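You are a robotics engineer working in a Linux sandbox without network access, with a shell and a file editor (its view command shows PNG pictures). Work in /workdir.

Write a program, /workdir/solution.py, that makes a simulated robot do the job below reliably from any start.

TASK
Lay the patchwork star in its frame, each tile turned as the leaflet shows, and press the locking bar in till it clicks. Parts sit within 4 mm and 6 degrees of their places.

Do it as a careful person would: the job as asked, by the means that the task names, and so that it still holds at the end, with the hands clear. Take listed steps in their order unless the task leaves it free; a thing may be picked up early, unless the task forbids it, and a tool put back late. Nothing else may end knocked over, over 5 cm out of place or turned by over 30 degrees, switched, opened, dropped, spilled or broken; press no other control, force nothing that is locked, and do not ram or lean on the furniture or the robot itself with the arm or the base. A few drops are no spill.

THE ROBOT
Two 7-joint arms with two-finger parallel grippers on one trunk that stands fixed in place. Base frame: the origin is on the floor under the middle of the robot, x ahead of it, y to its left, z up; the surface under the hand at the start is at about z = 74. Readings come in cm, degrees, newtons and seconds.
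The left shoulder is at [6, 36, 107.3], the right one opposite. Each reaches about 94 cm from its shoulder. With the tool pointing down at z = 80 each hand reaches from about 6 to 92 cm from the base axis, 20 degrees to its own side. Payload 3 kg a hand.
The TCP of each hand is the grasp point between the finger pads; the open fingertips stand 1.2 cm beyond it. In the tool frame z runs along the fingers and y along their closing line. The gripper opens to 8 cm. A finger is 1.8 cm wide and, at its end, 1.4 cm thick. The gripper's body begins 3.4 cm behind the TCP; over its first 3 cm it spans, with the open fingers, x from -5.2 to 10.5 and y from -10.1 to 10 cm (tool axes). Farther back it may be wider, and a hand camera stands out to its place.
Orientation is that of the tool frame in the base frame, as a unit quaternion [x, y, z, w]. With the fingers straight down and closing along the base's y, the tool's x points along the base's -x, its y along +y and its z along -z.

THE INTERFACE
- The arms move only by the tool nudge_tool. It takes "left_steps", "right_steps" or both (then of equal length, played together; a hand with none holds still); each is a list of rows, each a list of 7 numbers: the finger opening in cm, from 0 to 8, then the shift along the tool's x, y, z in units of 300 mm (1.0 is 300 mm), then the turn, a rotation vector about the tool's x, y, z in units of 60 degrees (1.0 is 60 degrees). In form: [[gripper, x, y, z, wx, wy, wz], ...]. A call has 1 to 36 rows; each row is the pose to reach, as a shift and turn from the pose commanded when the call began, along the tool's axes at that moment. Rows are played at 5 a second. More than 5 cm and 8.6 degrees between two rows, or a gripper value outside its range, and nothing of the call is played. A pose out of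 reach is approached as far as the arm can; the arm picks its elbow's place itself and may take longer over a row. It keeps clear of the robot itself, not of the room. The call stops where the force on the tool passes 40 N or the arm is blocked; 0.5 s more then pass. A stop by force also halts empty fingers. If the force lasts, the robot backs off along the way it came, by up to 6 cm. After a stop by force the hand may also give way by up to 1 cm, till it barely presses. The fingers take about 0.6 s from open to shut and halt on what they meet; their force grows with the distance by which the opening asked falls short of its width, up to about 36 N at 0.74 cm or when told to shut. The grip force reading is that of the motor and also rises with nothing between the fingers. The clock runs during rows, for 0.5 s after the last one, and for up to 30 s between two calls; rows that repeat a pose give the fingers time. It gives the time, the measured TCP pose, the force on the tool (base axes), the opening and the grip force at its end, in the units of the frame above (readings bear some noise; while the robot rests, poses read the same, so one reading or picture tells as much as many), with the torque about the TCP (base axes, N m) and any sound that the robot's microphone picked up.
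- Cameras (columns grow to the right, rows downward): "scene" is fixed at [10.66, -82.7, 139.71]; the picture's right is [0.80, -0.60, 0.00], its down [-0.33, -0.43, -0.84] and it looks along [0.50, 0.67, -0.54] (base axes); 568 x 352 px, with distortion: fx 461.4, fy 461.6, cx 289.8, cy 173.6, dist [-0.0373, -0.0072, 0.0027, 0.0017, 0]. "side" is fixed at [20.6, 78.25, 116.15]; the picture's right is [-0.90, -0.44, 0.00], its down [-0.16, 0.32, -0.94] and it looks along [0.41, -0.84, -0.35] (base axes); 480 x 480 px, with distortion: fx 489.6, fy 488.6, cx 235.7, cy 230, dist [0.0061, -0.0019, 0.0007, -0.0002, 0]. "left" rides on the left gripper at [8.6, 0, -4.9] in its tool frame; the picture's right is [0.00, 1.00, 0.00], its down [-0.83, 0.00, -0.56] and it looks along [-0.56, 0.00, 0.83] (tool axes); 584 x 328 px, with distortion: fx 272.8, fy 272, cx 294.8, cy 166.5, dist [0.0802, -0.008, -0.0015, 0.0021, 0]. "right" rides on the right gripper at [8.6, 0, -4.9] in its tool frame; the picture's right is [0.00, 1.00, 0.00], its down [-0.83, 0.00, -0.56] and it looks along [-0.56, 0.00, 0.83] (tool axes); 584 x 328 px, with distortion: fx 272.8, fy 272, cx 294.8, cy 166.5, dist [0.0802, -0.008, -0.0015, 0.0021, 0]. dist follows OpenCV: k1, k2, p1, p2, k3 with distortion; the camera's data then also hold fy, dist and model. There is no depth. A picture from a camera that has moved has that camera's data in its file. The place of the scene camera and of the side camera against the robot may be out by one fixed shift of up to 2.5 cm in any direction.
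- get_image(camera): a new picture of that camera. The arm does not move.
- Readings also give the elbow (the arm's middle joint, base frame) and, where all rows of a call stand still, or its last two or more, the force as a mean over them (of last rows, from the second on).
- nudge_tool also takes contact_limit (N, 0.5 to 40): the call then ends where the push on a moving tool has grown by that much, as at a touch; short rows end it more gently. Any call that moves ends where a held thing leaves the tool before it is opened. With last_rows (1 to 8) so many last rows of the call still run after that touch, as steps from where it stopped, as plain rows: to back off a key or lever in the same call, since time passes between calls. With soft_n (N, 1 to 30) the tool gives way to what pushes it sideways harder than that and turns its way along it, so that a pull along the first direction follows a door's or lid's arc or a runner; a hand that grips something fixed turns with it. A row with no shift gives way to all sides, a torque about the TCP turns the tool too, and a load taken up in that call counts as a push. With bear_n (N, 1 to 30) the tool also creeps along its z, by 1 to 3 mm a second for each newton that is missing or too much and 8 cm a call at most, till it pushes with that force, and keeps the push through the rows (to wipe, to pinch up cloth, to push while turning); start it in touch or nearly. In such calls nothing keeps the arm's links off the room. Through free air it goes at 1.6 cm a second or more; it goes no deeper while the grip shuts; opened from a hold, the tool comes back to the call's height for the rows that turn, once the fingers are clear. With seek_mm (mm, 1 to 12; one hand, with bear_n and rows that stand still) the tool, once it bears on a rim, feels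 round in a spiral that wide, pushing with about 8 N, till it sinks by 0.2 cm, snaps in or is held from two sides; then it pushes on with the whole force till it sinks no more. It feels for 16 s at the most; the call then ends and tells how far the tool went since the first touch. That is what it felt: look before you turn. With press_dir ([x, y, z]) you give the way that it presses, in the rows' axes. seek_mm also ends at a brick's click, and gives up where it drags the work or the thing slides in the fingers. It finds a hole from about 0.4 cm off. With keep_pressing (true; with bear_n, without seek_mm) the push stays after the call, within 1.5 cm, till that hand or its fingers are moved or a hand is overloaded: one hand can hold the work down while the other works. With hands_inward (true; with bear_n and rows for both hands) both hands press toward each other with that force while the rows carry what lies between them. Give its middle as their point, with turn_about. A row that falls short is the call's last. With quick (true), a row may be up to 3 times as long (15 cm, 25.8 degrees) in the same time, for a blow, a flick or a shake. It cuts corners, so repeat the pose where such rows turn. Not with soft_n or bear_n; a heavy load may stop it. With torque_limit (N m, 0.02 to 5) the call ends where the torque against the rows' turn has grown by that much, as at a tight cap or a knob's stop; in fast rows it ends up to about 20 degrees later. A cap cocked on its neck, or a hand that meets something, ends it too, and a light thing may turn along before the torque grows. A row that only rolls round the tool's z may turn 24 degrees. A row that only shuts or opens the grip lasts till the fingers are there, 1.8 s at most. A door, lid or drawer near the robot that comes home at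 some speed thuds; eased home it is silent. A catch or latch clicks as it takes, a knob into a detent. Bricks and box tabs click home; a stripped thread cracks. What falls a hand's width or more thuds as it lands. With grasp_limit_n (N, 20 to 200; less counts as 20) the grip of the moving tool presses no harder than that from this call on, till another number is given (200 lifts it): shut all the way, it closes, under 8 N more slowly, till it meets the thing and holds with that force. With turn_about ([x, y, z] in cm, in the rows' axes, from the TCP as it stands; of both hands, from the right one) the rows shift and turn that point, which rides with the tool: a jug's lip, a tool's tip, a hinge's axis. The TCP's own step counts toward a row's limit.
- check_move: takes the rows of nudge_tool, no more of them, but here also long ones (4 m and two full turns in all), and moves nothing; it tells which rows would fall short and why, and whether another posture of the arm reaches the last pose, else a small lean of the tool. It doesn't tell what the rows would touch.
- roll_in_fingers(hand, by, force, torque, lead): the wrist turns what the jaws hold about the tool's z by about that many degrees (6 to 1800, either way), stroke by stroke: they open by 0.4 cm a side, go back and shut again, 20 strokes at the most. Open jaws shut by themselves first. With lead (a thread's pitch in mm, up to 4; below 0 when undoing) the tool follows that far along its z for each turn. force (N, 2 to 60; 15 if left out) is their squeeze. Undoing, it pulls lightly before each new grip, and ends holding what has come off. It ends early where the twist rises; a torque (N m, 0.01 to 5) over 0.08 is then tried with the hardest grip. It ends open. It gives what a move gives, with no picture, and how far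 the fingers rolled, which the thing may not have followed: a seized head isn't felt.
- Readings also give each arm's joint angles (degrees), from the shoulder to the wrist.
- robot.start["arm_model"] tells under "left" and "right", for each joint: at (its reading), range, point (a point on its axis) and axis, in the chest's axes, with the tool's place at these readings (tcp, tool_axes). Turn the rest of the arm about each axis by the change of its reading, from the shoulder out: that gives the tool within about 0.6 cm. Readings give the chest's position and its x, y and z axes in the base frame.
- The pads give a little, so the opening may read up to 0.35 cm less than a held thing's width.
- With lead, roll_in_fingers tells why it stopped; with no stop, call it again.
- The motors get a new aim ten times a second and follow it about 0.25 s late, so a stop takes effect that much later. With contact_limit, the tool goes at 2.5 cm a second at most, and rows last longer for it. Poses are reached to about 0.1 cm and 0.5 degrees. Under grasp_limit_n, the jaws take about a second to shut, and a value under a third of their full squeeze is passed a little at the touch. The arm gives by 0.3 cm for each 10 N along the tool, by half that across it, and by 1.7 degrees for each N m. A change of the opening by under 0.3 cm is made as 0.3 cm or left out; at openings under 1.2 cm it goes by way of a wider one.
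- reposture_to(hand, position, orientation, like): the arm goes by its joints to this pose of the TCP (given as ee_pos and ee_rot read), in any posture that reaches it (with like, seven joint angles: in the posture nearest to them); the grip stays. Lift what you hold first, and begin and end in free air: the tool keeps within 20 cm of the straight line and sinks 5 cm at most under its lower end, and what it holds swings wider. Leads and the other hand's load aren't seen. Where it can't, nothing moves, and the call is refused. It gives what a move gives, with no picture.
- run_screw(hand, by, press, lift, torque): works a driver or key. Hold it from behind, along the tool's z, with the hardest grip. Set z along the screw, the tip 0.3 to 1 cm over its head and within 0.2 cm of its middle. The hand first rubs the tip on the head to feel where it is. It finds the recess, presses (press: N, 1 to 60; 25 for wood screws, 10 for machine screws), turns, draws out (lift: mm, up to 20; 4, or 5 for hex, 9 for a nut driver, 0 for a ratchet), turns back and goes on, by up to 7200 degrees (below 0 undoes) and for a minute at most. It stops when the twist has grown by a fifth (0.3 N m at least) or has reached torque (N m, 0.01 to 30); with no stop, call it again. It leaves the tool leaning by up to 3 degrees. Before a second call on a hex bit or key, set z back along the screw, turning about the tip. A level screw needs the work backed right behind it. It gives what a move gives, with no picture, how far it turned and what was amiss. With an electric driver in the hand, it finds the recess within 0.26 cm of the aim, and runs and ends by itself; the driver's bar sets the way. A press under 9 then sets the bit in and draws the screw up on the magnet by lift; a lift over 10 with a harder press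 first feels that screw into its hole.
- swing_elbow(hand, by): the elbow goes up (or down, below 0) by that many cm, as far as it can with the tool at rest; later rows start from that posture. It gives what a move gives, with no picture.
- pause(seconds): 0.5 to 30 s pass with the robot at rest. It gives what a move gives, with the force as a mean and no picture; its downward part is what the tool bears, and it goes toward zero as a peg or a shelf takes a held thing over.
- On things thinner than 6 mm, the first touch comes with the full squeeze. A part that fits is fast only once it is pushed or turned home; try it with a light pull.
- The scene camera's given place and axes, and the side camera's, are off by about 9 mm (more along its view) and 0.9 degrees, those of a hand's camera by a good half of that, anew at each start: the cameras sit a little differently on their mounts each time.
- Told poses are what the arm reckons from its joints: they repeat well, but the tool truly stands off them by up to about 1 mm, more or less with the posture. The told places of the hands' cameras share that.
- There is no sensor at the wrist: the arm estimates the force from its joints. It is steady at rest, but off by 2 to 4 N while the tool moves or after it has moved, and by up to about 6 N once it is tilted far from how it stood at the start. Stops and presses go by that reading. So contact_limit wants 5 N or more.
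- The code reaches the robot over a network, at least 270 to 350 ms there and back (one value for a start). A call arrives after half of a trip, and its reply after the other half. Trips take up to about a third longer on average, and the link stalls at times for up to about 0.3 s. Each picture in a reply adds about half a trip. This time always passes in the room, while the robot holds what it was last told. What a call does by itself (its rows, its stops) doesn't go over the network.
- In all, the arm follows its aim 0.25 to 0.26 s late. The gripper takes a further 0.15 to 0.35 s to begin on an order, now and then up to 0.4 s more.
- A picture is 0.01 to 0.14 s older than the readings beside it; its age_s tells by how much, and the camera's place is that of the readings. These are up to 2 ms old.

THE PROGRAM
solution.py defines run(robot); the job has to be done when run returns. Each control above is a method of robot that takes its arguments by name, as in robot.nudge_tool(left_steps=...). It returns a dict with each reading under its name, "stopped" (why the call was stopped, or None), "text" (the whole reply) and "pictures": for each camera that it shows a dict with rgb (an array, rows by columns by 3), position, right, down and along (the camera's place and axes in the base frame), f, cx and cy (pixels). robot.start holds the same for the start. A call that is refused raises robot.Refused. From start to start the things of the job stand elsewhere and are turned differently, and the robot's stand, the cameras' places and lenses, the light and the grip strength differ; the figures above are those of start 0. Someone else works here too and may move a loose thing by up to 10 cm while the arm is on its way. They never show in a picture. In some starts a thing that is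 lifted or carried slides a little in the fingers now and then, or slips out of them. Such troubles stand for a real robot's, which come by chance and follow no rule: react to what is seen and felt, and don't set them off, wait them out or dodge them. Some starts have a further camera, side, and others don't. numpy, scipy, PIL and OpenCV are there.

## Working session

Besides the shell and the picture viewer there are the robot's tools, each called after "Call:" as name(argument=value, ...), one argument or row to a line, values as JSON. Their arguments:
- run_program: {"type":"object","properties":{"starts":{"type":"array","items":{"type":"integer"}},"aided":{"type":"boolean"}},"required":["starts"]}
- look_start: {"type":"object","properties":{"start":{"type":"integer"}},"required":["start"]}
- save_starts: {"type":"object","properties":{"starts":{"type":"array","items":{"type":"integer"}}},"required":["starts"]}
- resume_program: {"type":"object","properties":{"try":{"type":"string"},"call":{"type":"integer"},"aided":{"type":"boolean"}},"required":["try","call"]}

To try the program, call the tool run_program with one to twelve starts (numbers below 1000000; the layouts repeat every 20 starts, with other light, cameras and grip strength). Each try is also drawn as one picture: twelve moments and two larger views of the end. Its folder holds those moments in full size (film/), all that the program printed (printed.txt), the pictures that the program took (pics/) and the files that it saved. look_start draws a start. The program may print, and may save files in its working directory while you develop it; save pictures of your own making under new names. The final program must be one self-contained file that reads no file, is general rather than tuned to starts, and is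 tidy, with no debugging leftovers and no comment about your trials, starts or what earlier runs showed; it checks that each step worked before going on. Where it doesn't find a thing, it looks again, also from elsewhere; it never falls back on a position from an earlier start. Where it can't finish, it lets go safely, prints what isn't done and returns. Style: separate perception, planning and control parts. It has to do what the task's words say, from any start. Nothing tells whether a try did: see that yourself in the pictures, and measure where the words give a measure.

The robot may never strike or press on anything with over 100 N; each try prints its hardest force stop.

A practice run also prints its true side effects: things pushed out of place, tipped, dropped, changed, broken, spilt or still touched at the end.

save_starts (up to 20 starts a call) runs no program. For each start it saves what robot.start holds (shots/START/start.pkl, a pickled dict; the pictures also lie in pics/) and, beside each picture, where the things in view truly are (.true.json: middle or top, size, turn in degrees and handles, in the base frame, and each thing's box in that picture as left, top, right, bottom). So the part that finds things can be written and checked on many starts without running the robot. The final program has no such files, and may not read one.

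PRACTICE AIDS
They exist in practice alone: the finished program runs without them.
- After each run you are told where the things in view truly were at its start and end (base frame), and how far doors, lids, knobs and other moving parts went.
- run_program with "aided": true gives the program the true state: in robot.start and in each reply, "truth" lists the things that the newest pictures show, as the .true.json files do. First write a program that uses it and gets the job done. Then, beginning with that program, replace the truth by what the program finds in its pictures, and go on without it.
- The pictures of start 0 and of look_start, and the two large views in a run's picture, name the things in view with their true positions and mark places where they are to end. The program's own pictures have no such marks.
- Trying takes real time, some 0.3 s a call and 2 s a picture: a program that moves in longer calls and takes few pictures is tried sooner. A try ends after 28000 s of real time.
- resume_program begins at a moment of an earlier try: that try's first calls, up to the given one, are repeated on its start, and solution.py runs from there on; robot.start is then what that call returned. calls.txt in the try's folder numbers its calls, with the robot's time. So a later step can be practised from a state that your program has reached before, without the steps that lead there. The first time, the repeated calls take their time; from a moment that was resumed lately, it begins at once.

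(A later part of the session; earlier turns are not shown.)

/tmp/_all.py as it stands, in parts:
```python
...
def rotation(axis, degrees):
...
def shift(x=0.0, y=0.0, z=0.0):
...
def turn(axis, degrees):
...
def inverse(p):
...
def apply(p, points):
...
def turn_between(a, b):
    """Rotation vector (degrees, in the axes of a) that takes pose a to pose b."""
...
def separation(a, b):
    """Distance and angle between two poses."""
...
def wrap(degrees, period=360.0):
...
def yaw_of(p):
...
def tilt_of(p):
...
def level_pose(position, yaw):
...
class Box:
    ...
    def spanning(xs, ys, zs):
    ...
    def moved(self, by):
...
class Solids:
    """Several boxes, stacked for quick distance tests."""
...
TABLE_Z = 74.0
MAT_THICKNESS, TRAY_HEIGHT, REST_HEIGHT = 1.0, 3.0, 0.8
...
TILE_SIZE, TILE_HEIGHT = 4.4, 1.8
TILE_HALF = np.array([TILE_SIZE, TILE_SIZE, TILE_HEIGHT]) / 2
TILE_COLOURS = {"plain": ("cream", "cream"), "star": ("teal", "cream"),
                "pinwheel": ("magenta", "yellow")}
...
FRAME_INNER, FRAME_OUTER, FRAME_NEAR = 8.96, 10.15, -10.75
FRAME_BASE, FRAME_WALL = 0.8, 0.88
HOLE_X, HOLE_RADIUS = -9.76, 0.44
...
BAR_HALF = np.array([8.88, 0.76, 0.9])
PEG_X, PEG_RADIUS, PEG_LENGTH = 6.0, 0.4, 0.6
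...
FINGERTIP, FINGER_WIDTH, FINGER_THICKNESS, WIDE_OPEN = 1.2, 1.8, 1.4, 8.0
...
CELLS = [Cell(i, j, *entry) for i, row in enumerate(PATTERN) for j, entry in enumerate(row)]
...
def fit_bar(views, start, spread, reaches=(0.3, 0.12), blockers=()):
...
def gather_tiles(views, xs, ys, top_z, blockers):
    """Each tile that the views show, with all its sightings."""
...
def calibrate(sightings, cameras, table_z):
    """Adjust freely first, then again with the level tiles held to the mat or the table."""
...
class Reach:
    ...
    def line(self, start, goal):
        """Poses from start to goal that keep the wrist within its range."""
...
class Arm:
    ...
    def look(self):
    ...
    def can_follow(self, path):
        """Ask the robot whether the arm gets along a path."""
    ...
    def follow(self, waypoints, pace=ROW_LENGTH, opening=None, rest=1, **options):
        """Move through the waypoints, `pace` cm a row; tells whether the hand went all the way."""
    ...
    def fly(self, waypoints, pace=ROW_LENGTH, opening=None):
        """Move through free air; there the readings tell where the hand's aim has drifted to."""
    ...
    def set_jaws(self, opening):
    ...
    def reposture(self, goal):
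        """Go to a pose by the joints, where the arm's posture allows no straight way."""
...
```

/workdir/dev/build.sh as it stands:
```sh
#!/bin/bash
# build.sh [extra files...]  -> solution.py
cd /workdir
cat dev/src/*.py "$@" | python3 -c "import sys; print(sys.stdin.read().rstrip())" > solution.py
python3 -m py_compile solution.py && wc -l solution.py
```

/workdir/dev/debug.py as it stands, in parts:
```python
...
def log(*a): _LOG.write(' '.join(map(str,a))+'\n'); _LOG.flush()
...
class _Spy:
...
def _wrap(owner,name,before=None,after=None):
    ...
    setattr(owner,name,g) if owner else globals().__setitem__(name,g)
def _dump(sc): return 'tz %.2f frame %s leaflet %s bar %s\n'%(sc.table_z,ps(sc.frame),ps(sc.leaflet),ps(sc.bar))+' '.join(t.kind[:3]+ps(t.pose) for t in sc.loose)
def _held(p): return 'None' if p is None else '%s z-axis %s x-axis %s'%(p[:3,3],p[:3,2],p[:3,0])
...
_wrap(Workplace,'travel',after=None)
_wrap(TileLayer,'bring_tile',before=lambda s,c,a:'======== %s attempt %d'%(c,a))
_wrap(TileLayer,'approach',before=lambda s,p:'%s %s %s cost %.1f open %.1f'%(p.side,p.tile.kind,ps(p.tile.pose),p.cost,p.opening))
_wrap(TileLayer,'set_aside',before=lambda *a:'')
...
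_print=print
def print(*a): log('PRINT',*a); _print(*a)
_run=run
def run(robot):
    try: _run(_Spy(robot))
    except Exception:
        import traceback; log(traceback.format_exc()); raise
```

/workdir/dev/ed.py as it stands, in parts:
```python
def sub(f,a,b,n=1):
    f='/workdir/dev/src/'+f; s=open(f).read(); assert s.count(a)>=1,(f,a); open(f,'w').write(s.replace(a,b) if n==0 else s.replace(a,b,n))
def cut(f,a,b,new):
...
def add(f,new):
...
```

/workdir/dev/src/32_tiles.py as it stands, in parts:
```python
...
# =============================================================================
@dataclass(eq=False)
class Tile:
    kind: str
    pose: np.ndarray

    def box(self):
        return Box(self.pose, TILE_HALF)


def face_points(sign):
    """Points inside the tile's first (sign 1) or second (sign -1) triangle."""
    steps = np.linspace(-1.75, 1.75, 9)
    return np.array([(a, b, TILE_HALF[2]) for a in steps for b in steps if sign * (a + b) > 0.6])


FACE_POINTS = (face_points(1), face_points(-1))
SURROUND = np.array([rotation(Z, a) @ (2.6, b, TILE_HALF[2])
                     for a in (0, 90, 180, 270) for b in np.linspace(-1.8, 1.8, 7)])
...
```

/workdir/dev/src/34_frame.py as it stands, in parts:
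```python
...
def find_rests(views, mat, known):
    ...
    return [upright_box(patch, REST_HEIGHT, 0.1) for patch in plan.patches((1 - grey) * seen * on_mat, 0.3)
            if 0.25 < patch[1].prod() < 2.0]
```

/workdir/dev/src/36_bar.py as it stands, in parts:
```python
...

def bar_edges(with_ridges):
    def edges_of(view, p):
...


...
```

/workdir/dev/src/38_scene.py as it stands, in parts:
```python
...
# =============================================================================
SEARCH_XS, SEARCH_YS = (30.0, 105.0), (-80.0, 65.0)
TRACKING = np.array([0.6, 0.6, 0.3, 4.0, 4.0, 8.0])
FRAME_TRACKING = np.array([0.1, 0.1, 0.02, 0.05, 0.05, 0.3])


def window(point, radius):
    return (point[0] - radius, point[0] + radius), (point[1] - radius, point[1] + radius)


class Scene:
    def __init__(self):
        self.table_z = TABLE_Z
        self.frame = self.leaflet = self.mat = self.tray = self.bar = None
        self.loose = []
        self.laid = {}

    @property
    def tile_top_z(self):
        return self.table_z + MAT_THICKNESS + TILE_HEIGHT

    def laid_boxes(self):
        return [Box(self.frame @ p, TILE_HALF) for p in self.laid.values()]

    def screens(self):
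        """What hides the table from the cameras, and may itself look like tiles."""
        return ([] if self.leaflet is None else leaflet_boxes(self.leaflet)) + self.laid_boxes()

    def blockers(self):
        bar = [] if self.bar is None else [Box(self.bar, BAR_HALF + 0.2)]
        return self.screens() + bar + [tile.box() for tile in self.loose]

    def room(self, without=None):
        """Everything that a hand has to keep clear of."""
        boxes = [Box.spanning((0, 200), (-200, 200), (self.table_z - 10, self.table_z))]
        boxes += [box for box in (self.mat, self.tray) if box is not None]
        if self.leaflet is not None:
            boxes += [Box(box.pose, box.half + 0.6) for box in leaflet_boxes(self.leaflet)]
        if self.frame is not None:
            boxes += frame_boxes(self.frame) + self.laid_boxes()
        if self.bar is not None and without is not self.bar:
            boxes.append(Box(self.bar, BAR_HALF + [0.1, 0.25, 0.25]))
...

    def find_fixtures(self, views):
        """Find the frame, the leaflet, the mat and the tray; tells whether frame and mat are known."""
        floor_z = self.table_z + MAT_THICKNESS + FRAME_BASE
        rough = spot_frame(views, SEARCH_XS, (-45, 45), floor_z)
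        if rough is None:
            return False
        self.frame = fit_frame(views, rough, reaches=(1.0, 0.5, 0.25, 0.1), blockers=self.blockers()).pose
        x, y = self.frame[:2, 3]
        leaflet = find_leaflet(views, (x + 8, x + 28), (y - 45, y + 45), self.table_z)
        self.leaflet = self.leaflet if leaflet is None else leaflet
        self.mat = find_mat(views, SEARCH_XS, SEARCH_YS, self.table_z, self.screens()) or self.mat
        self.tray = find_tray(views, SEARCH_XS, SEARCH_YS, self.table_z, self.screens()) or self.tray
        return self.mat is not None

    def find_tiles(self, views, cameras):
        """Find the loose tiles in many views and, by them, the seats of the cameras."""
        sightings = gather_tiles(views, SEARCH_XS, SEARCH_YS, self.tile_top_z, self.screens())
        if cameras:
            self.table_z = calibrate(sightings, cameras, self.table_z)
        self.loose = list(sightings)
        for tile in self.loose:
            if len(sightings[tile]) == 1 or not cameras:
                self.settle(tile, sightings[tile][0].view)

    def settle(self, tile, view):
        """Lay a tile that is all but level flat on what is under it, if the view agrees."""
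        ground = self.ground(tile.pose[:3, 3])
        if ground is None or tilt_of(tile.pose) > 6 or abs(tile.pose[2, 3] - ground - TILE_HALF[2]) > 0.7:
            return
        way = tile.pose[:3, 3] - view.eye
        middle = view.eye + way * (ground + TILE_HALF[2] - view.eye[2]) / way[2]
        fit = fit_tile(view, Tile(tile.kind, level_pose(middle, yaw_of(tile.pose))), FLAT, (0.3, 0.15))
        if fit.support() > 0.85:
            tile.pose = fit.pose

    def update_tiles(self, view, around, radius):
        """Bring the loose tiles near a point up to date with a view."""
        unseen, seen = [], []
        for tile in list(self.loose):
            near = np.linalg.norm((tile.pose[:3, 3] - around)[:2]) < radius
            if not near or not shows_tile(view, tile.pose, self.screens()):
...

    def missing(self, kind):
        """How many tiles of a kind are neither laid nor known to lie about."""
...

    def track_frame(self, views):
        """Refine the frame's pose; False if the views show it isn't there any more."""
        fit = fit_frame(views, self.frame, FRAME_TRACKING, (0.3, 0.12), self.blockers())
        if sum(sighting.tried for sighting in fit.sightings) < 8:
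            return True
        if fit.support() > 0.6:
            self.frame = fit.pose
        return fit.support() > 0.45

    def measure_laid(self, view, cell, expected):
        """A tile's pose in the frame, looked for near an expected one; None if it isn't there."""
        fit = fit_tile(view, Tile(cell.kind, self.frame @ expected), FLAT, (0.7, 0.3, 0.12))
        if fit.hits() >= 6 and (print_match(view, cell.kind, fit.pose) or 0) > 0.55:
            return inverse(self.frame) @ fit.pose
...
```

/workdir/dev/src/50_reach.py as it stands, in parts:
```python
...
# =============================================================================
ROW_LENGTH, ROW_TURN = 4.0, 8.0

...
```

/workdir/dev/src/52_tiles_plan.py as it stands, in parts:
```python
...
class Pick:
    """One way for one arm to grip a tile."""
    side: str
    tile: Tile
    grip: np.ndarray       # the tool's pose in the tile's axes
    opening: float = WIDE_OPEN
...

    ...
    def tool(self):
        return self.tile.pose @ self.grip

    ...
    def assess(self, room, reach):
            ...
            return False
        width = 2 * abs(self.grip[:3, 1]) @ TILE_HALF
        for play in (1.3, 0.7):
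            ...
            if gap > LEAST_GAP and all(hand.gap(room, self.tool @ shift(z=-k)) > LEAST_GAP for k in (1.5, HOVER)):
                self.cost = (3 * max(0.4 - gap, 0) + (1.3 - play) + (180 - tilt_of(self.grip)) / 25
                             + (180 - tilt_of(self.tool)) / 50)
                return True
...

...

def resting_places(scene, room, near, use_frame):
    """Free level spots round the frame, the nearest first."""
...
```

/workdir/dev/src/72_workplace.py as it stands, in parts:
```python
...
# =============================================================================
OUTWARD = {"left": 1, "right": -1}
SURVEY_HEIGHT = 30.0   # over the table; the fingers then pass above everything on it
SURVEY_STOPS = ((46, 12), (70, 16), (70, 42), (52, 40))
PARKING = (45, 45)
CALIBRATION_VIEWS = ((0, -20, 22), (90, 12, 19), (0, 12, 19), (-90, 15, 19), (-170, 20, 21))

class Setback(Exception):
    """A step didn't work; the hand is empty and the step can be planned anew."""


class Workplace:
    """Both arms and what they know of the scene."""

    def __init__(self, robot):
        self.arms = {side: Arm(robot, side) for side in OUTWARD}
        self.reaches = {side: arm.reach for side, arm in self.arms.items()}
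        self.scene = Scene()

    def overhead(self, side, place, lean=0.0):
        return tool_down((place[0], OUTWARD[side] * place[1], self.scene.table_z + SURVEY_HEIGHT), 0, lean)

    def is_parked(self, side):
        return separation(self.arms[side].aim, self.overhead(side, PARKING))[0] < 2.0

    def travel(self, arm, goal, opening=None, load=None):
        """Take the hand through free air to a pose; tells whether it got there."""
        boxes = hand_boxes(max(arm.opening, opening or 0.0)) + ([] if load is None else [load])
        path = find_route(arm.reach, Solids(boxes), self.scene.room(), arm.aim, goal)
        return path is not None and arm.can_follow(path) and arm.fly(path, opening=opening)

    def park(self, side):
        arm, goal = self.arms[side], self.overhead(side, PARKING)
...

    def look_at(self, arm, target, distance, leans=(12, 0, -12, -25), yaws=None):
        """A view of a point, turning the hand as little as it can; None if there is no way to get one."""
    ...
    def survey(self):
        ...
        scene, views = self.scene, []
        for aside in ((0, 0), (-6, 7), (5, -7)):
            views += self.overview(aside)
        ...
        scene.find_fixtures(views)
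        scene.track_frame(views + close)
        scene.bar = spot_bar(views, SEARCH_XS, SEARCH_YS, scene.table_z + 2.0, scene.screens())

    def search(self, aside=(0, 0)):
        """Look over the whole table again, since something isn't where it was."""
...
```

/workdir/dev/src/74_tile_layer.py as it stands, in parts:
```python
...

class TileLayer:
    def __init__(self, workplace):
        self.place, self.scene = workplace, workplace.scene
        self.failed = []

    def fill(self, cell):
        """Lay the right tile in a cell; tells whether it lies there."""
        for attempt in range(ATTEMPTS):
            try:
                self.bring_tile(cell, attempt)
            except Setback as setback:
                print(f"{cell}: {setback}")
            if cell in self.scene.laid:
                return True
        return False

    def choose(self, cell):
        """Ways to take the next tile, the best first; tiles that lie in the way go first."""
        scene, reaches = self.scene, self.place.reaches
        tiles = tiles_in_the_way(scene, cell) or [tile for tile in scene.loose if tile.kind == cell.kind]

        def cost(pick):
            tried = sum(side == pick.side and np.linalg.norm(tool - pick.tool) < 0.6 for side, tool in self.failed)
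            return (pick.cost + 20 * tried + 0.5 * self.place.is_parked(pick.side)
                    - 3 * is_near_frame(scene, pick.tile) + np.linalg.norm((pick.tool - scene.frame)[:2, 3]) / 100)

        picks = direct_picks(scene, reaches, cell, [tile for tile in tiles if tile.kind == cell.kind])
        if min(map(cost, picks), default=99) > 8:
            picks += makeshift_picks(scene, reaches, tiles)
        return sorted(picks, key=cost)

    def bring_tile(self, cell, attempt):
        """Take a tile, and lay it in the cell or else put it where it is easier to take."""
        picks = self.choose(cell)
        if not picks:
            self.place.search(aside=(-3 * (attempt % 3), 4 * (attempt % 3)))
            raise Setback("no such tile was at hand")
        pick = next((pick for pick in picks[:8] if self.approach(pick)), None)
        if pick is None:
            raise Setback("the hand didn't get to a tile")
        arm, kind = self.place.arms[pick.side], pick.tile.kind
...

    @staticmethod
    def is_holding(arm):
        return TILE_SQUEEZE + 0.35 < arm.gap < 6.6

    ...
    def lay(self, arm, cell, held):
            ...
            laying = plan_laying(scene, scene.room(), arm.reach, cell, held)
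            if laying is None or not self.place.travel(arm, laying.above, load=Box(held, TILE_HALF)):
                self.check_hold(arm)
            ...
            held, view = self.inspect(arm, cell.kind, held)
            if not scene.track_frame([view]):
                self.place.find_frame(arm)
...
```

```bash
cd /workdir/dev; python3 - <<'E'
from ed import *
# ---------- things
sub('32_tiles.py','''    pose: np.ndarray

    def box(self):
        return Box(self.pose, TILE_HALF)
''','''    pose: np.ndarray
    half = TILE_HALF

    def box(self):
        return Box(self.pose, self.half)
''')
sub('36_bar.py','def bar_edges','''@dataclass(eq=False)
class Bar:
    pose: np.ndarray
    half = BAR_HALF

    def box(self):
        return Box(self.pose, self.half)

    def pegs(self):
        half = np.array([PEG_RADIUS, PEG_RADIUS, PEG_LENGTH / 2])
        return [Box(self.pose @ shift(x, 0, -BAR_HALF[2] - half[2]), half) for x in (-PEG_X, PEG_X)]

    def boxes(self):
        return [self.box()] + self.pegs()


def bar_edges''')
add('36_bar.py','''
def views_of_bar(views, p, blockers):
    along = apply(p, np.linspace(-X, X, 17) * BAR_HALF)
    return [view for view in views if view.shows(along, blockers).mean() > 0.5]


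def confirms_bar(view, fit):
    """Whether the edges and the dark wood between them bear out the bar."""
    along = apply(fit.pose, np.linspace(-X, X, 35) * BAR_HALF)
    seen = along[view.shows(along)]
    return (len(seen) > 2 and fit.hits() >= 6 and fit.support() > 0.5
            and view.colours_at(seen)["walnut"].mean() > 0.5)
''')
# ---------- scene
cut('38_scene.py','SEARCH_XS, SEARCH_YS','    def find_fixtures','''SEARCH_XS, SEARCH_YS = (30.0, 105.0), (-80.0, 65.0)
TRACKING = np.array([0.6, 0.6, 0.3, 4.0, 4.0, 8.0])
FRAME_TRACKING = np.array([0.2, 0.2, 0.02, 0.05, 0.05, 0.6])
FRAME_FLOOR = Box.spanning((FRAME_NEAR, FRAME_INNER), (-FRAME_INNER, FRAME_INNER), (-FRAME_BASE, 0))


def window(point, radius):
    return (point[0] - radius, point[0] + radius), (point[1] - radius, point[1] + radius)


class Scene:
    def __init__(self):
        self.table_z = TABLE_Z
        self.frame = self.leaflet = self.mat = self.tray = self.bar = None
        self.rests = []
        self.loose = []
        self.laid = {}

    @property
    def tile_top_z(self):
        return self.table_z + MAT_THICKNESS + TILE_HEIGHT

    @property
    def floor_z(self):
        return self.table_z + MAT_THICKNESS + FRAME_BASE

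    def laid_boxes(self):
        return [Box(self.frame @ p, TILE_HALF) for p in self.laid.values()]

    def leaflet_boxes(self):
        return [] if self.leaflet is None else leaflet_boxes(self.leaflet)

    def screens(self):
        """What hides the table from the cameras, and may itself look like tiles."""
        return self.leaflet_boxes() + self.laid_boxes()

    def blockers(self):
        bar = [] if self.bar is None else [Box(self.bar.pose, BAR_HALF + 0.2)]
        return self.screens() + bar + [tile.box() for tile in self.loose]

    def room(self, without=None, more=()):
        """Everything that a hand has to keep clear of."""
        boxes = [Box.spanning((0, 200), (-200, 200), (self.table_z - 10, self.table_z)), *self.rests, *more]
        boxes += [box for box in (self.mat, self.tray) if box is not None]
        boxes += [Box(box.pose, box.half + 0.6) for box in self.leaflet_boxes()]
        if self.frame is not None:
            boxes += frame_boxes(self.frame) + self.laid_boxes()
        if self.bar is not None:
            boxes += self.bar.pegs() if without is self.bar else self.bar.boxes()
        return Solids(boxes + [tile.box() for tile in self.loose if tile is not without])

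    def ground(self, point, radius=0.0):
        """The height of the level surface under a disc; None where it spans a step."""
        for box, rim in ((FRAME_FLOOR.moved(self.frame), FRAME_OUTER - FRAME_INNER), (self.mat, 0.0)):
            beyond = (abs(apply(inverse(box.pose), point)) - box.half)[:2].max()
            if beyond <= -radius:
                return box.pose[2, 3] + box.half[2]
            if beyond < radius + rim:
                return None
        return self.table_z

''')
cut('38_scene.py','    def find_fixtures','    def missing','''    def find_fixtures(self, views):
        """Find the frame, the leaflet, the mat and the tray; tells whether frame and mat are known."""
        rough = spot_frame(views, SEARCH_XS, (-45, 45), self.floor_z)
        if rough is None:
            return False
        self.frame = fit_frame(views, rough, reaches=(1.0, 0.5, 0.25, 0.1), blockers=self.blockers()).pose
        x, y = self.frame[:2, 3]
        leaflet = find_leaflet(views, (x + 8, x + 28), (y - 45, y + 45), self.table_z)
        self.leaflet = self.leaflet if leaflet is None else leaflet
        self.mat = find_mat(views, SEARCH_XS, SEARCH_YS, self.table_z, self.screens()) or self.mat
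        self.tray = find_tray(views, SEARCH_XS, SEARCH_YS, self.table_z, self.screens()) or self.tray
        return self.mat is not None

    def find_rests(self, views):
        self.rests = find_rests(views, self.mat, self.blockers() + frame_boxes(self.frame))

    def find_bar(self, views, xs=SEARCH_XS, ys=SEARCH_YS):
        """Find the bar on the table, or else on top of the frame; tells whether its whole pose is known."""
        for z in (self.table_z + 2.0, self.floor_z + 2.0):
            rough = spot_bar(views, xs, ys, z, self.leaflet_boxes())
            if rough is not None:
                self.bar = Bar(rough)
                return self.locate_bar(views)
        self.bar = None
        return False

    def locate_bar(self, views):
        blockers = self.screens() + [tile.box() for tile in self.loose]
        located = locate_bar(views_of_bar(views, self.bar.pose, blockers), self.bar.pose, blockers)
        if located is not None:
            self.bar.pose = located
        return located is not None

    def find_tiles(self, views, cameras):
        """Find the loose tiles in many views and, by them, the seats of the cameras."""
        sightings = gather_tiles(views, SEARCH_XS, SEARCH_YS, self.tile_top_z, self.screens())
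        sightings = {tile: seen for tile, seen in sightings.items() if self.is_plausible(tile)}
        if cameras:
            self.table_z = calibrate(sightings, cameras, self.table_z)
        self.loose = list(sightings)
        for tile in self.loose:
            if len(sightings[tile]) == 1 or not cameras:
                self.settle(tile, sightings[tile][0].view)

    def is_plausible(self, tile):
        return -0.9 < tile.pose[2, 3] - TILE_HALF[2] - self.table_z < 6.0 and tilt_of(tile.pose) < 55

    def settle(self, tile, view):
        """One view leaves a tile's distance unsure: bring it to rest on what is under it."""
        middle = tile.pose[:3, 3]
        way = (middle - view.eye) / (middle - view.eye)[2]
        ground = self.ground(middle)
        if ground is not None and tilt_of(tile.pose) < 6 and abs(ground + TILE_HALF[2] - middle[2]) < 0.8:
            flat = level_pose(middle + way * (ground + TILE_HALF[2] - middle[2]), yaw_of(tile.pose))
            fit = fit_tile(view, Tile(tile.kind, flat), FLAT, (0.3, 0.15))
            if fit.support() > 0.85:
                tile.pose = fit.pose
                return
        corners = tile.box().corners()
        lowest = corners[np.argmin(corners[:, 2])]
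        ground = self.ground(lowest, 0.6)
        if ground is not None and tilt_of(tile.pose) > 8 and abs(ground - lowest[2]) < 0.6:
            tile.pose = shift(*(way * (ground - lowest[2]))) @ tile.pose

    def track_tile(self, tile, view):
        """Bring a tile's pose up to date; False if the view doesn't show it there."""
        for spread in (FLAT, TRACKING) if tilt_of(tile.pose) < 0.5 else (TRACKING,):
            fit = fit_tile(view, tile, spread)
            if confirms(view, tile.kind, fit):
                tile.pose = fit.pose
                if spread is not FLAT:
                    self.settle(tile, view)
                return True
        return False

    def update_tiles(self, view, around, radius):
        """Bring the loose tiles near a point up to date with a view."""
        unseen, seen = [], []
        for tile in list(self.loose):
            near = np.linalg.norm((tile.pose[:3, 3] - around)[:2]) < radius
            if not near or not shows_tile(view, tile.pose, self.screens()):
                unseen.append(tile)
            elif self.track_tile(tile, view):
                seen.append(tile)
            else:
                self.loose.remove(tile)
        known = self.screens() + [tile.box() for tile in seen]
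        found = [tile for tile, _ in detect_tiles(view, *window(around, radius + 4), self.tile_top_z, known)]
        for tile in filter(self.is_plausible, found + self.tiles_on_top(view)):
            def distance(other):
                return np.linalg.norm((other.pose - tile.pose)[:3, 3])
            if any(distance(other) < 1.7 for other in seen):
                continue
            self.settle(tile, view)
            rivals = [other for other in unseen if other in self.loose
                      and (distance(other) < 3.0 or other.kind == tile.kind and self.missing(tile.kind) <= 0)]
            if rivals:
                self.loose.remove(min(rivals, key=distance))
            self.loose.append(tile)
            seen.append(tile)

    def tiles_on_top(self, view):
        """Missing tiles that have come to lie on the laid ones, or lean on them."""
        if not self.laid or all(self.missing(kind) <= 0 for kind in TILE_COLOURS):
            return []
        found = detect_tiles(view, *window(self.frame[:3, 3], FRAME_OUTER + 5), self.floor_z + 1.7 * TILE_HEIGHT)
        return [tile for tile, _ in found
                if self.missing(tile.kind) > 0 and tile.pose[2, 3] > self.floor_z + TILE_HALF[2] + 0.6]

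''')
cut('38_scene.py','    def track_frame','    def measure_laid','''    def track_frame(self, views):
        """Refine the frame's pose; False if the views show that it isn't there any more."""
        start = level_pose((*self.frame[:2, 3], self.floor_z), yaw_of(self.frame))
        for spread, reaches in ((FRAME_TRACKING, (0.3, 0.12)), (FLAT, (1.0, 0.5, 0.25, 0.12))):
            fit = fit_frame(views, start, spread, reaches, self.blockers())
            if sum(sighting.tried for sighting in fit.sightings) < 8:
                return True
            if fit.support() > 0.6:
                self.frame = level_pose((*fit.pose[:2, 3], self.floor_z), yaw_of(fit.pose))
                return True
        return fit.support() > 0.45

''')
sub('34_frame.py','if 0.25 < patch[1].prod() < 2.0]','if 0.45 < patch[1].min() and patch[1].max() < 2.2]')
# ---------- picks are general
sub('52_tiles_plan.py','''    """One way for one arm to grip a tile."""
    side: str
    tile: Tile
    grip: np.ndarray       # the tool's pose in the tile's axes''','''    """One way for one arm to grip a tile or the bar."""
    side: str
    thing: object
    grip: np.ndarray       # the tool's pose in the thing's axes''')
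sub('52_tiles_plan.py','return self.tile.pose @ self.grip','return self.thing.pose @ self.grip')
sub('52_tiles_plan.py','width = 2 * abs(self.grip[:3, 1]) @ TILE_HALF','width = 2 * abs(self.grip[:3, 1]) @ self.thing.half')
sub('52_tiles_plan.py','''                self.cost = (3 * max(0.4 - gap, 0) + (1.3 - play) + (180 - tilt_of(self.grip)) / 25
                             + (180 - tilt_of(self.tool)) / 50)''','''                lean = math.degrees(math.acos(min(abs(self.grip[:3, 2]).max(), 1.0)))
                self.cost = 3 * max(0.4 - gap, 0) + (1.3 - play) + lean / 25 + (180 - tilt_of(self.tool)) / 50''')
sub('74_tile_layer.py','pick.tile','pick.thing',0)
sub('72_workplace.py','''        scene.track_frame(views + close)
        scene.bar = spot_bar(views, SEARCH_XS, SEARCH_YS, scene.table_z + 2.0, scene.screens())
''','''        scene.track_frame(views + close)
        scene.find_bar(views)
        scene.find_rests(views)
''')
sub('72_workplace.py','''        scene.bar = spot_bar(views, SEARCH_XS, SEARCH_YS, scene.table_z + 2.0, scene.screens())
''','''        scene.find_bar(views)
''')
cut('72_workplace.py','    def travel','    def park','''    def travel(self, arm, goal, opening=None, load=(), room=None, pace=ROW_LENGTH):
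        """Take the hand, and the boxes that it carries, through free air; tells whether it got there."""
        hand = Solids(hand_boxes(max(arm.opening, opening or 0.0)) + list(load))
        path = find_route(arm.reach, hand, room or self.scene.room(), arm.aim, goal)
        return path is not None and arm.can_follow(path) and arm.fly(path, pace, opening)

''')
sub('74_tile_layer.py','load=Box(held, TILE_HALF)','load=[Box(held, TILE_HALF)]',0)
E
cat > src/54_bar_plan.py <<'E'
# =============================================================================
# Planning: taking the bar, passing it from hand to hand, and fitting it
# =============================================================================
BAR_GRIP_DEPTH = 0.4   # the bar ends level with the tiles, so the fingers can hold it by its top alone
END_GRIP = 7.75        # between a peg and the bar's end
BAR_OPENING = 3.4


def bar_grip(along, depth, roll=0, lean=0, camera_outward=True):
    """The tool's pose in the bar's axes, coming at the face that is rolled so far from the top."""
    height = BAR_HALF[2] if roll % 180 == 0 else BAR_HALF[1]
    yaw = 180 if (along > 0) == camera_outward else 0
    return turn(X, roll) @ shift(x=along) @ top_grip(height, depth, yaw, lean)


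def bar_seats(frame):
    """The bar's two poses when it is pressed home."""
    return [frame @ level_pose((HOLE_X, 0, BAR_HALF[2]), yaw) for yaw in (90, -90)]


def plan_fitting(frame, reach, held):
    """The bar's seat for a hand that holds it at `held`; None if the arm can't put it there."""
    seats = [seat for seat in bar_seats(frame) if reach.allows(seat @ inverse(held), 3.0)]
    return min(seats, key=lambda seat: abs(reach.posture(seat @ inverse(held))[1]), default=None)


def fitting_grips(offsets=(1.5, -1.5)):
    """Grips near the middle, from which the camera has the nearer end in sight."""
    return [bar_grip(along, BAR_GRIP_DEPTH) for along in offsets]


def upright_picks(scene, reaches):
    """Ways to take the bar by its top as it stands."""
    if tilt_of(scene.bar.pose) > 12:
        return []
    room = scene.room(without=scene.bar)
    picks = [Pick(side, scene.bar, grip) for side, reach in reaches.items() for grip in fitting_grips()
             if plan_fitting(scene.frame, reach, inverse(grip)) is not None]
    return [pick for pick in picks if pick.assess(room, reaches[pick.side])]


def passing_picks(scene, reaches):
    """Ways to take the bar towards one end, so that the other hand can then take it by its top."""
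    bar, room, picks = scene.bar, scene.room(without=scene.bar), []
    roll = max((0, 90, 180, 270), key=lambda angle: (bar.pose @ turn(X, angle))[2, 2])
    face = bar.pose @ turn(X, roll)
    askew = math.degrees(math.atan2(face[2, 1], face[2, 2]))
    options = itertools.product(reaches.items(), (END_GRIP, -END_GRIP, 4.2, -4.2), (1.2, 0.8), (0.0, 0.6, 1.0),
                                ((-14, True), (0, True), (30, False), (15, True)))
    for (side, reach), along, depth, righted, (lean, camera_outward) in options:
        pick = Pick(side, bar, turn(X, -righted * askew) @ bar_grip(along, depth, roll, lean, camera_outward))
        if pick.assess(room, reach):
            flush = bar_grip(along, depth, roll, lean, camera_outward)
            pick.cost += (10.0 + 3 * (1.2 - depth) + righted * abs(askew) / 20 + (END_GRIP - abs(along)) / 2
                          - min(grip_beside(flush)[1], 2.5))
            picks.append(pick)
    return picks


def grip_beside(first):
    """The fitting grip for a second hand while a first one has its grip, and the room between the hands."""
    hand = Solids(hand_boxes(BAR_OPENING))
    holder = Solids([box.moved(first) for box in hand_boxes(BAR_OPENING)])
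    for grip in fitting_grips(-np.sign(first[0, 3]) * np.array([1.5, 3.0, 4.5, 6.0, 7.5])):
        gap = min(hand.gap(holder, grip @ shift(z=-back)) for back in (0, HOVER))
        if gap > 2.0:
            break
    return grip, gap - (abs(grip[0, 3]) - 1.5) / 2


def strain(reach, tool, outward):
    """How awkward a tool pose is: the fingers had best point down, ahead or to the other side."""
    pointing, roll = tool[:3, 2], reach.posture(tool)[1]
    return (max(pointing[2] + 0.7, 0) + 3 * max(pointing[2], 0) + 2 * max(-pointing[0], 0)
            + 3 * max(outward * pointing[1], 0) + max(abs(roll) - 100, 0) / 60)


def plan_handovers(scene, reaches, giver, taker, held, grip):
    """Poses of the bar at which both hands have it, the easiest first."""
    room, hand, options = scene.room(), Solids(hand_boxes(BAR_OPENING)), []
    for yaw, roll in itertools.product(range(0, 360, 30), range(0, 360, 15)):
        for aside, height in itertools.product((20, 8), (8, 12, 17)):
            place = apply(scene.frame, (-6, aside * OUTWARD[giver], height))
            p = pose(place, rotation(Z, yaw) @ rotation(X, roll))
            tools = {giver: p @ inverse(held), taker: p @ grip}
            cost = sum(strain(reaches[side], tool, OUTWARD[side]) for side, tool in tools.items())
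            if cost < 3.5 and all(reaches[side].allows(tool, 3.0) and hand.gap(room, tool) > 1.5
                                  for side, tool in tools.items()):
                options.append((cost + height / 10 - aside / 40, p))
                break
    return [p for _, p in sorted(options, key=lambda option: option[0])]


def plan_press(seat, tool):
    """Shut fingers, turned like the tool, with one of them on the middle of the seated bar and off the tiles."""
    frame_x = np.cross(seat[:3, 0], Z)
    frame_x *= np.sign(frame_x[0])
    axes = squared(squared(tool, 2, Z), 1, frame_x)[:3, :3]
    return pose(seat[:3, 3] + (BAR_HALF[2] + FINGERTIP) * Z - (FINGER_THICKNESS - 0.55) * frame_x, axes)


E
python3 - <<'E'
import sys; sys.path.insert(0,'/workdir/dev')
from ed import *
sub('72_workplace.py','OUTWARD = {"left": 1, "right": -1}\n','')
sub('50_reach.py','ROW_LENGTH, ROW_TURN','OUTWARD = {"left": 1, "right": -1}\nROW_LENGTH, ROW_TURN')
E
cat > t17.py <<'E'
from lib import *
def mkscene(s,tiles=False):
    SC,V=scene_views(s); sc=Scene(); sc.table_z=SC['tz']; sc.frame=SC['frame']; sc.leaflet=SC['leaflet']
    for k in('mat','tray'): setattr(sc,k,SC[k] if SC[k] is None or hasattr(SC[k],'pose') else Box(*SC[k]))
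    sc.loose=[Tile(*t) for t in SC['tiles']]
    f=f'/tmp/bar{s}.pkl'
    if not os.path.exists(f):
        sc.find_bar(V[:4]+V[9:13]); sc.find_rests(V[:4]+V[9:13]); pickle.dump((sc.bar.pose,[(r.pose,r.half) for r in sc.rests]),open(f,'wb'))
    b,R=pickle.load(open(f,'rb')); sc.bar=Bar(b); sc.rests=[Box(*r) for r in R]
    if not tiles: sc.loose=[]; sc.laid={c:c.pose() for c in CELLS}
    st=pickle.load(open(f'/workdir/shots/{s}/start.pkl','rb'))
    return sc,{k:Reach(st,k) for k in OUTWARD}
if __name__=='__main__':
  for s in range(20):
    sc,R=mkscene(s); t0=time.time()
    P=sorted(upright_picks(sc,R) or passing_picks(sc,R),key=lambda p:p.cost); t1=time.time()
    if not P: print(s,'NONE',sc.bar.pose[:3,3]); continue
    p=P[0]; o=f'{s} n{len(P)} z{sc.bar.pose[:3,2]} {p.side} cost {p.cost:.1f} grip {p.grip[:3,3]} z {p.grip[:3,2]}'
    if p.cost>5:
        g,gap=grip_beside(squared(p.grip,1,np.eye(3)[np.argmax(abs(p.grip[:3,1]))])); sc.bar=None
        H=plan_handovers(sc,R,p.side,'left',inverse(p.grip),g)
        o+=f' | {g[0,3]} gap {gap:.1f} H{len(H)}'
        if H: o+=f' at {H[0][:3,3]} gz {(H[0]@p.grip)[:3,2]} tz {(H[0]@g)[:3,2]}'
    print(o,'%.1f %.1f'%(t1-t0,time.time()-t1))
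E
python3 t17.py
```

```text
0 n5 z[-0.24  0.95  0.22] right cost 13.5 grip [ 4.2  -0.92  0.2 ] z [-0.24  0.95 -0.21] | -7.5 gap -0.1 H31 at [ 61.24 -16.94  87.85] gz [ 0.95  0.24 -0.21] tz [-0. -0. -1.] 0.1 0.4
1 n19 z[-0.45  0.88  0.15] right cost 10.3 grip [-7.75 -0.75  0.12] z [ 0.    0.99 -0.15] | 6.0 gap 0.7 H43 at [ 56.39 -24.16  83.78] gz [ 0.    0.78 -0.63] tz [-0.   -0.5  -0.87] 0.2 0.5
2 n2 z[0.   0.01 1.  ] right cost 0.0 grip [1.5 0.  1.7] z [-0.  0. -1.] 0.0 0.0
3 n2 z[-0.    0.04  1.  ] right cost 0.0 grip [1.5 0.  1.7] z [-0.  0. -1.] 0.0 0.0
4 n2 z[-0.    0.02  1.  ] right cost 0.0 grip [1.5 0.  1.7] z [-0.  0. -1.] 0.0 0.0
5 n2 z[0. 0. 1.] right cost 0.0 grip [1.5 0.  1.7] z [-0.  0. -1.] 0.0 0.0
6 n51 z[-0.73 -0.68 -0.04] right cost 9.4 grip [ 7.75  0.76 -0.  ] z [-0. -1.  0.] | -4.5 gap 0.6 H29 at [ 61.47 -29.05  83.88] gz [-0.35  0.61 -0.71] tz [ 0.35 -0.61 -0.71] 0.6 0.8
7 n8 z[-0.23  0.95  0.23] right cost 10.2 grip [ 7.75 -0.75  0.1 ] z [-0.    0.99 -0.14] | -6.0 gap 0.7 H25 at [ 66.35 -11.9   87.88] gz [ 0.99 -0.   -0.14] tz [-0. -0. -1.] 0.1 0.4
8 n2 z[0. 0. 1.] right cost 0.0 grip [1.5 0.  1.7] z [-0.  0. -1.] 0.0 0.0
9 n84 z[ 0. -0. -1.] right cost 7.5 grip [ 7.75 -0.   -0.9 ] z [-0.  0.  1.] | -1.5 gap 3.0 H4 at [ 61.46 -29.03  92.79] gz [-0.  1. -0.] tz [ 0. -1.  0.] 0.5 0.6
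10 n2 z[ 0.   -0.01  1.  ] right cost 0.0 grip [1.5 0.  1.7] z [-0.  0. -1.] 0.0 0.0
11 n14 z[-0.53  0.84 -0.11] right cost 10.3 grip [-7.75 -0.76 -0.08] z [0.   0.99 0.11] | 4.5 gap 0.7 H27 at [ 66.41 -19.05  83.8 ] gz [ 0.    0.78 -0.62] tz [-0.   -0.71 -0.71] 0.1 0.4
12 n82 z[ 0.02  0.99 -0.14] right cost 9.6 grip [ 7.75 -0.76  0.  ] z [-0.  1. -0.] | -4.5 gap 0.6 H26 at [ 61.41 -17.05  87.85] gz [ 1. -0. -0.] tz [-0. -0. -1.] 0.8 0.6
13 n36 z[-0.09 -1.    0.  ] right cost 11.2 grip [ 7.75  0.95 -0.  ] z [ 0.26 -0.97  0.  ] | -7.5 gap -0.3 H28 at [ 61.3  -24.07  83.72] gz [-0.72  0.12 -0.68] tz [ 0.61 -0.35 -0.71] 0.3 0.4
14 n64 z[-0.92  0.39 -0.05] right cost 9.5 grip [-7.75 -0.76  0.  ] z [ 0.  1. -0.] | 4.5 gap 0.6 H40 at [ 56.37 -24.07  83.77] gz [ 0.    0.71 -0.71] tz [-0.   -0.71 -0.71] 0.5 0.5
15 n51 z[0.46 0.87 0.16] right cost 9.8 grip [-7.75 -0.76  0.  ] z [ 0.  1. -0.] | 4.5 gap 0.6 H39 at [ 56.27 -29.17  83.69] gz [ 0.    0.71 -0.71] tz [-0.   -0.71 -0.71] 0.6 0.8
16 n15 z[-0.99 -0.11 -0.09] right cost 10.7 grip [-7.75  0.94 -0.  ] z [ 0.24 -0.97  0.  ] | 4.5 gap 1.5 H24 at [66.24 -6.9  87.79] gz [0.97 0.24 0.  ] tz [-0. -0. -1.] 0.2 0.6
17 n45 z[-0.07 -1.   -0.  ] right cost 9.5 grip [-7.75  0.76 -0.  ] z [ 0. -1.  0.] | 4.5 gap 0.6 H34 at [ 56.35 -23.92  87.83] gz [1. 0. 0.] tz [-0. -0. -1.] 0.3 0.3
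18 n69 z[-0.08 -1.    0.01] right cost 9.7 grip [-7.75  0.76  0.  ] z [ 0.   -1.   -0.01] | 4.5 gap 0.6 H36 at [ 56.34 -19.14  87.75] gz [ 1.    0.   -0.01] tz [-0. -0. -1.] 0.4 0.3
19 n42 z[-0.   -0.03 -1.  ] right cost 7.6 grip [ 7.75 -0.   -0.9 ] z [-0.  0.  1.] | -1.5 gap 3.0 H3 at [ 56.26 -19.03  92.76] gz [-0.  1. -0.] tz [ 0. -1.  0.] 0.3 0.3
```

```bash
cd /workdir/dev; cat > src/76_bar_fitter.py <<'E'
# =============================================================================
# Control: fitting the locking bar
# =============================================================================
BAR_SQUEEZE = 0.6
BAR_TRACKING = np.array([0.4, 0.4, 0.15, 2.0, 2.0, 3.0])


class BarFitter:
    def __init__(self, workplace):
        self.place, self.scene = workplace, workplace.scene
        self.failed = Failures()

    def find(self):
        """Look at the bar from near, from both sides and from above."""
        scene, place = self.scene, self.place
        if scene.bar is None:
            raise Lost("the bar was not in sight")
        middle, axis = scene.bar.pose[:3, 3], scene.bar.pose[:3, 0]
        arm = place.use(place.nearer_side(middle))
        heading = arm.reach.heading(middle)
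        along = heading + wrap(math.degrees(math.atan2(axis[1], axis[0])) - heading, 180)
        views = [place.look_at(arm, middle, distance, leans, along + across + np.array([0, 25, -25, 45, -45]))
                 for across, distance, leans in ((-90, 17, (-8, 5)), (0, 21, (25, 10, -10)), (90, 17, (-8, 5)))]
        views = [view for view in views if view is not None]
        if len(views) < 2 or not scene.find_bar(views, *window(middle, 24.0)):
            raise Lost("the bar was not where it had been seen")

    def take(self):
        """Get the bar into a hand by its top; gives that arm and the bar's pose in its tool."""
        scene, reaches = self.scene, self.place.reaches
        picks = sorted(upright_picks(scene, reaches) + passing_picks(scene, reaches),
                       key=lambda pick: pick.cost + 20 * self.failed.count(pick))
        pick = self.place.approach(picks, self.failed)
        arm = self.place.arms[pick.side]
        view = arm.look()
        fit = fit_bar([view], scene.bar.pose, BAR_TRACKING, (0.5, 0.25, 0.12), scene.screens())
        if not confirms_bar(view, fit):
            self.failed.add(pick)
            raise Setback("the bar was not under the hand")
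        scene.bar.pose = fit.pose
        arm.fly([pick.hover], opening=pick.opening)
        arm.follow([pick.tool], pace=0.4, contact_limit=TOUCH)
        held = squared(inverse(arm.aim) @ fit.pose, 1 + int(abs(pick.grip[2, 1]) > 0.7), Y)
        held[1, 3] = 0.0
        if separation(arm.aim, pick.tool)[0] < 0.5:
            arm.set_jaws(BAR_SQUEEZE)
        if not self.is_holding(arm):
            self.failed.add(pick)
            arm.set_jaws(pick.opening)
            arm.fly([pick.hover], pace=1.0)
            raise Setback("the fingers didn't get hold of the bar")
        scene.bar = None
        arm.fly([shift(z=max(scene.floor_z + 4.0 - fit.pose[2, 3], 2.0)) @ arm.aim], pace=1.0)
        self.check_hold(arm, held)
        return (arm, held) if pick.cost < 5 else self.hand_over(arm, held)

    @staticmethod
    def is_holding(arm):
        return BAR_SQUEEZE + 0.5 < arm.gap < 2.1

    def check_hold(self, arm, held):
        if not self.is_holding(arm):
            self.scene.bar = Bar(level_pose((*(arm.aim @ held)[:2, 3], self.scene.tile_top_z), 0))
            raise Setback("the bar slipped out of the fingers")

    def carry(self, arm, held, goal):
        arrived = self.place.travel(arm, goal, load=Bar(held).boxes(), pace=2.5)
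        self.check_hold(arm, held)
        return arrived

    def hand_over(self, giver, held):
        """Present the bar to the other hand, which takes it by its top."""
        scene, place = self.scene, self.place
        taker = place.arms[place.other(giver.side)]
        grip = grip_beside(inverse(held))[0]
        for p in plan_handovers(scene, place.reaches, giver.side, taker.side, held, grip)[:8]:
            hover = p @ grip @ shift(z=-HOVER)
            if not (taker.can_follow(taker.reach.line(taker.aim, p @ grip)) and self.carry(giver, held, p @ inverse(held))):
                continue
            holder = [box.moved(giver.aim) for box in hand_boxes(giver.gap)]
            room = scene.room(more=holder + Bar(p).boxes())
            if (place.travel(taker, hover @ shift(z=-4), BAR_OPENING, room=room)
                    and taker.can_follow([hover, p @ grip]) and taker.fly([hover])):
                view = taker.look()
                fit = fit_bar([view], giver.measured @ held, BAR_TRACKING, (0.5, 0.25, 0.12), holder)
                print("handover", fit.hits(), fit.support(), (inverse(giver.measured @ held) @ fit.pose)[:3, 3],
                      turn_between(giver.measured @ held, fit.pose))
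                p = fit.pose
                taker.fly([p @ grip @ shift(z=-2)])
                taker.follow([p @ grip], pace=0.4, contact_limit=TOUCH)
                taker.set_jaws(BAR_SQUEEZE)
                if self.is_holding(taker):
                    giver.set_jaws(BAR_OPENING)
                    giver.fly([giver.aim @ shift(z=-5)], pace=1.0)
                    place.park(giver.side, scene.room(more=[b.moved(taker.aim) for b in hand_boxes(2)] + Bar(p).boxes()))
                    return taker, inverse(grip)
                taker.set_jaws(BAR_OPENING)
                taker.fly([hover], pace=1.0)
            place.park(taker.side, room)
        raise Setback("the hands didn't meet")


E
python3 - <<'E'
from ed import *
sub('54_bar_plan.py','if gap > 2.0:','if gap > 1.0:')
cut('72_workplace.py','class Setback','class Workplace','''class Setback(Exception):
    """A step didn't work; the hand is empty and the step can be planned anew."""


class Lost(Setback):
    """A thing is not at hand, and the whole table has to be searched."""


class Failures:
    """The grips that didn't work, so that others are tried first."""

    def __init__(self):
        self.tools = []

    def add(self, pick):
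        self.tools.append((pick.side, pick.tool))

    def count(self, pick):
        return sum(side == pick.side and np.linalg.norm(tool - pick.tool) < 0.6 for side, tool in self.tools)


''')
cut('72_workplace.py','    def park','    def look_at','''    def park(self, side, room=None):
        arm, goal = self.arms[side], self.overhead(side, PARKING)
        if self.is_parked(side) or self.travel(arm, goal, WIDE_OPEN, room=room):
            return
        arm.fly([shift(x=-3.0, y=3.0 * OUTWARD[side], z=8.0) @ arm.aim], pace=2.0)
        if not self.travel(arm, goal, WIDE_OPEN, room=room):
            arm.reposture(goal)

    @staticmethod
    def other(side):
        return "right" if side == "left" else "left"

    def nearer_side(self, point):
        return min(self.arms, key=lambda side: np.linalg.norm(point - self.reaches[side].shoulder))

    def use(self, side):
        """The arm of one side, with the other one out of its way."""
        self.park(self.other(side))
        return self.arms[side]

    def approach(self, picks, failed):
        """Bring a hand to hover over the first of the picks that it gets to."""
        if not picks:
            raise Lost("no grip was found")
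        for pick in picks[:8]:
            if self.travel(self.use(pick.side), pick.hover, pick.opening):
                return pick
            failed.add(pick)
        raise Setback("the hand didn't get there")

''')
# tile layer
cut('74_tile_layer.py','class TileLayer','    @staticmethod\n    def is_holding','''class TileLayer:
    def __init__(self, workplace):
        self.place, self.scene = workplace, workplace.scene
        self.failed = Failures()

    def fill(self, cell):
        """Lay the right tile in a cell; tells whether it lies there."""
        for attempt in range(ATTEMPTS):
            try:
                self.bring_tile(cell)
            except Setback as setback:
                print(f"{cell}: {setback}")
                if isinstance(setback, Lost):
                    self.place.search(attempt)
            if cell in self.scene.laid:
                return True
        return False

    def choose(self, cell):
        """Ways to take the next tile, the best first; tiles that lie in the way go first."""
        scene, reaches = self.scene, self.place.reaches
        tiles = tiles_in_the_way(scene, cell) or [tile for tile in scene.loose if tile.kind == cell.kind]

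        def cost(pick):
            return (pick.cost + 20 * self.failed.count(pick) + 0.5 * self.place.is_parked(pick.side)
                    - 3 * is_near_frame(scene, pick.thing) + np.linalg.norm((pick.tool - scene.frame)[:2, 3]) / 100)

        picks = direct_picks(scene, reaches, cell, [tile for tile in tiles if tile.kind == cell.kind])
        if min(map(cost, picks), default=99) > 8:
            picks += makeshift_picks(scene, reaches, tiles)
        if not picks:
            picks = makeshift_picks(scene, reaches, neighbours_of(scene, tiles))
        return sorted(picks, key=cost)

    def bring_tile(self, cell):
        """Take a tile, and lay it in the cell or else put it where it is easier to take."""
        pick = self.place.approach(self.choose(cell), self.failed)
        arm, kind = self.place.arms[pick.side], pick.thing.kind
        held = self.take(arm, pick)
        if kind != cell.kind or not self.lay(arm, cell, held):
            self.set_aside(arm, kind, self.inspect(arm, kind, held)[0], cell)

    def take(self, arm, pick):
        """Look, grip and lift; gives the tile's pose in the tool."""
        scene, tile = self.scene, pick.thing
        place = tile.pose[:3, 3]
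        try:
            self.grip(arm, pick)
        except Setback:
            self.failed.add(pick)
            self.look_round(arm, place)
            raise
        held = inverse(arm.aim) @ tile.pose
        scene.loose.remove(tile)
        lift = max(scene.floor_z + TILE_HEIGHT + CARRY_CLEARANCE - tile.box().corners()[:, 2].min(), 1.5)
        arm.fly([shift(z=lift) @ arm.aim], pace=1.0)
        return self.inspect(arm, tile.kind, held)[0]

    def grip(self, arm, pick):
        scene, tile = self.scene, pick.thing
        view = arm.look()
        scene.update_tiles(view, tile.pose[:3, 3], 9.0)
        if tile not in scene.loose:
            raise Setback("the tile was not where it had been seen")
        if not pick.assess(scene.room(without=tile), arm.reach) or not arm.fly([pick.hover], opening=pick.opening):
            raise Setback("seen from near, the grip had no room")
        arm.follow([pick.tool], pace=0.5, contact_limit=TOUCH)
        if separation(arm.aim, pick.tool)[0] < 0.55:
            arm.set_jaws(TILE_SQUEEZE)
            if self.is_holding(arm):
                return
        arm.set_jaws(pick.opening)
        arm.fly([pick.hover], pace=1.0)
        raise Setback("the fingers didn't get hold of the tile")

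''')
sub('74_tile_layer.py','''        return TILE_SQUEEZE + 0.35 < arm.gap < 6.6''','''        return arm.opening == TILE_SQUEEZE and TILE_SQUEEZE + 0.35 < arm.gap < 6.6''')
sub('52_tiles_plan.py','def resting_places','''def neighbours_of(scene, tiles):
    """The loose tiles that may keep the hand from the given ones."""
    return [other for other in scene.loose if other not in tiles
            and any(np.linalg.norm((other.pose - tile.pose)[:3, 3]) < 8.0 for tile in tiles)]


def resting_places''')
cut('72_workplace.py','    def search','        if not scene.track_frame','''    def search(self, attempt):
        """Look over the whole table again, each time from other places."""
        scene, views = self.scene, self.overview(SEARCH_SHIFTS[attempt % len(SEARCH_SHIFTS)])
''')
sub('72_workplace.py','for aside in ((0, 0), (-6, 7), (5, -7)):','for aside in SEARCH_SHIFTS:')
sub('72_workplace.py','PARKING = ','SEARCH_SHIFTS = ((0, 0), (-6, 7), (5, -7))\nPARKING = ')
s=open('debug.py').read()
s=s.replace("ps(sc.bar))","ps(sc.bar and sc.bar.pose))").replace("before=lambda s,c,a:'======== %s attempt %d'%(c,a)","before=lambda s,c:'======== %s'%c")
s=s.replace("_wrap(TileLayer,'approach',before=lambda s,p:'%s %s %s cost %.1f open %.1f'%(p.side,p.tile.kind,ps(p.tile.pose),p.cost,p.opening))","_wrap(Workplace,'approach',after=lambda p,*a:'%s %s %s cost %.1f open %.1f grip %s'%(p.side,getattr(p.thing,'kind','bar'),ps(p.thing.pose),p.cost,p.opening,p.grip[:3,3]))\n_wrap(Scene,'find_bar',after=lambda r,s,*a:'%s %s'%(r,s.bar and _held(s.bar.pose)))")
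s=s[:s.index('_run=run')]
open('debug.py','w').write(s)
open('tail.py','w').write('''_run=run
def run(robot):
    try: _run(_Spy(robot))
    except Exception:
        import traceback; log(traceback.format_exc()); _print('EXC',traceback.format_exc()[-300:])
''')
E
cat > x7.py <<'E'
def run(robot):
    place=Workplace(robot); place.survey(); f=BarFitter(place); sc=place.scene
    f.find(); arm,held=f.take()
    seat=plan_fitting(sc.frame,arm.reach,held); down=seat@inverse(held)
    f.carry(arm,held,along_frame(sc.frame,x=-2.0,z=2.0)@down); arm.look()
    f.carry(arm,held,along_frame(sc.frame,z=1.8)@down); arm.look()
    _pk.dump((sc.frame,held,arm.side,seat),open('st.pk','wb'))
E
./build.sh dev/debug.py dev/x7.py dev/tail.py
```

```text
2254 solution.py
```

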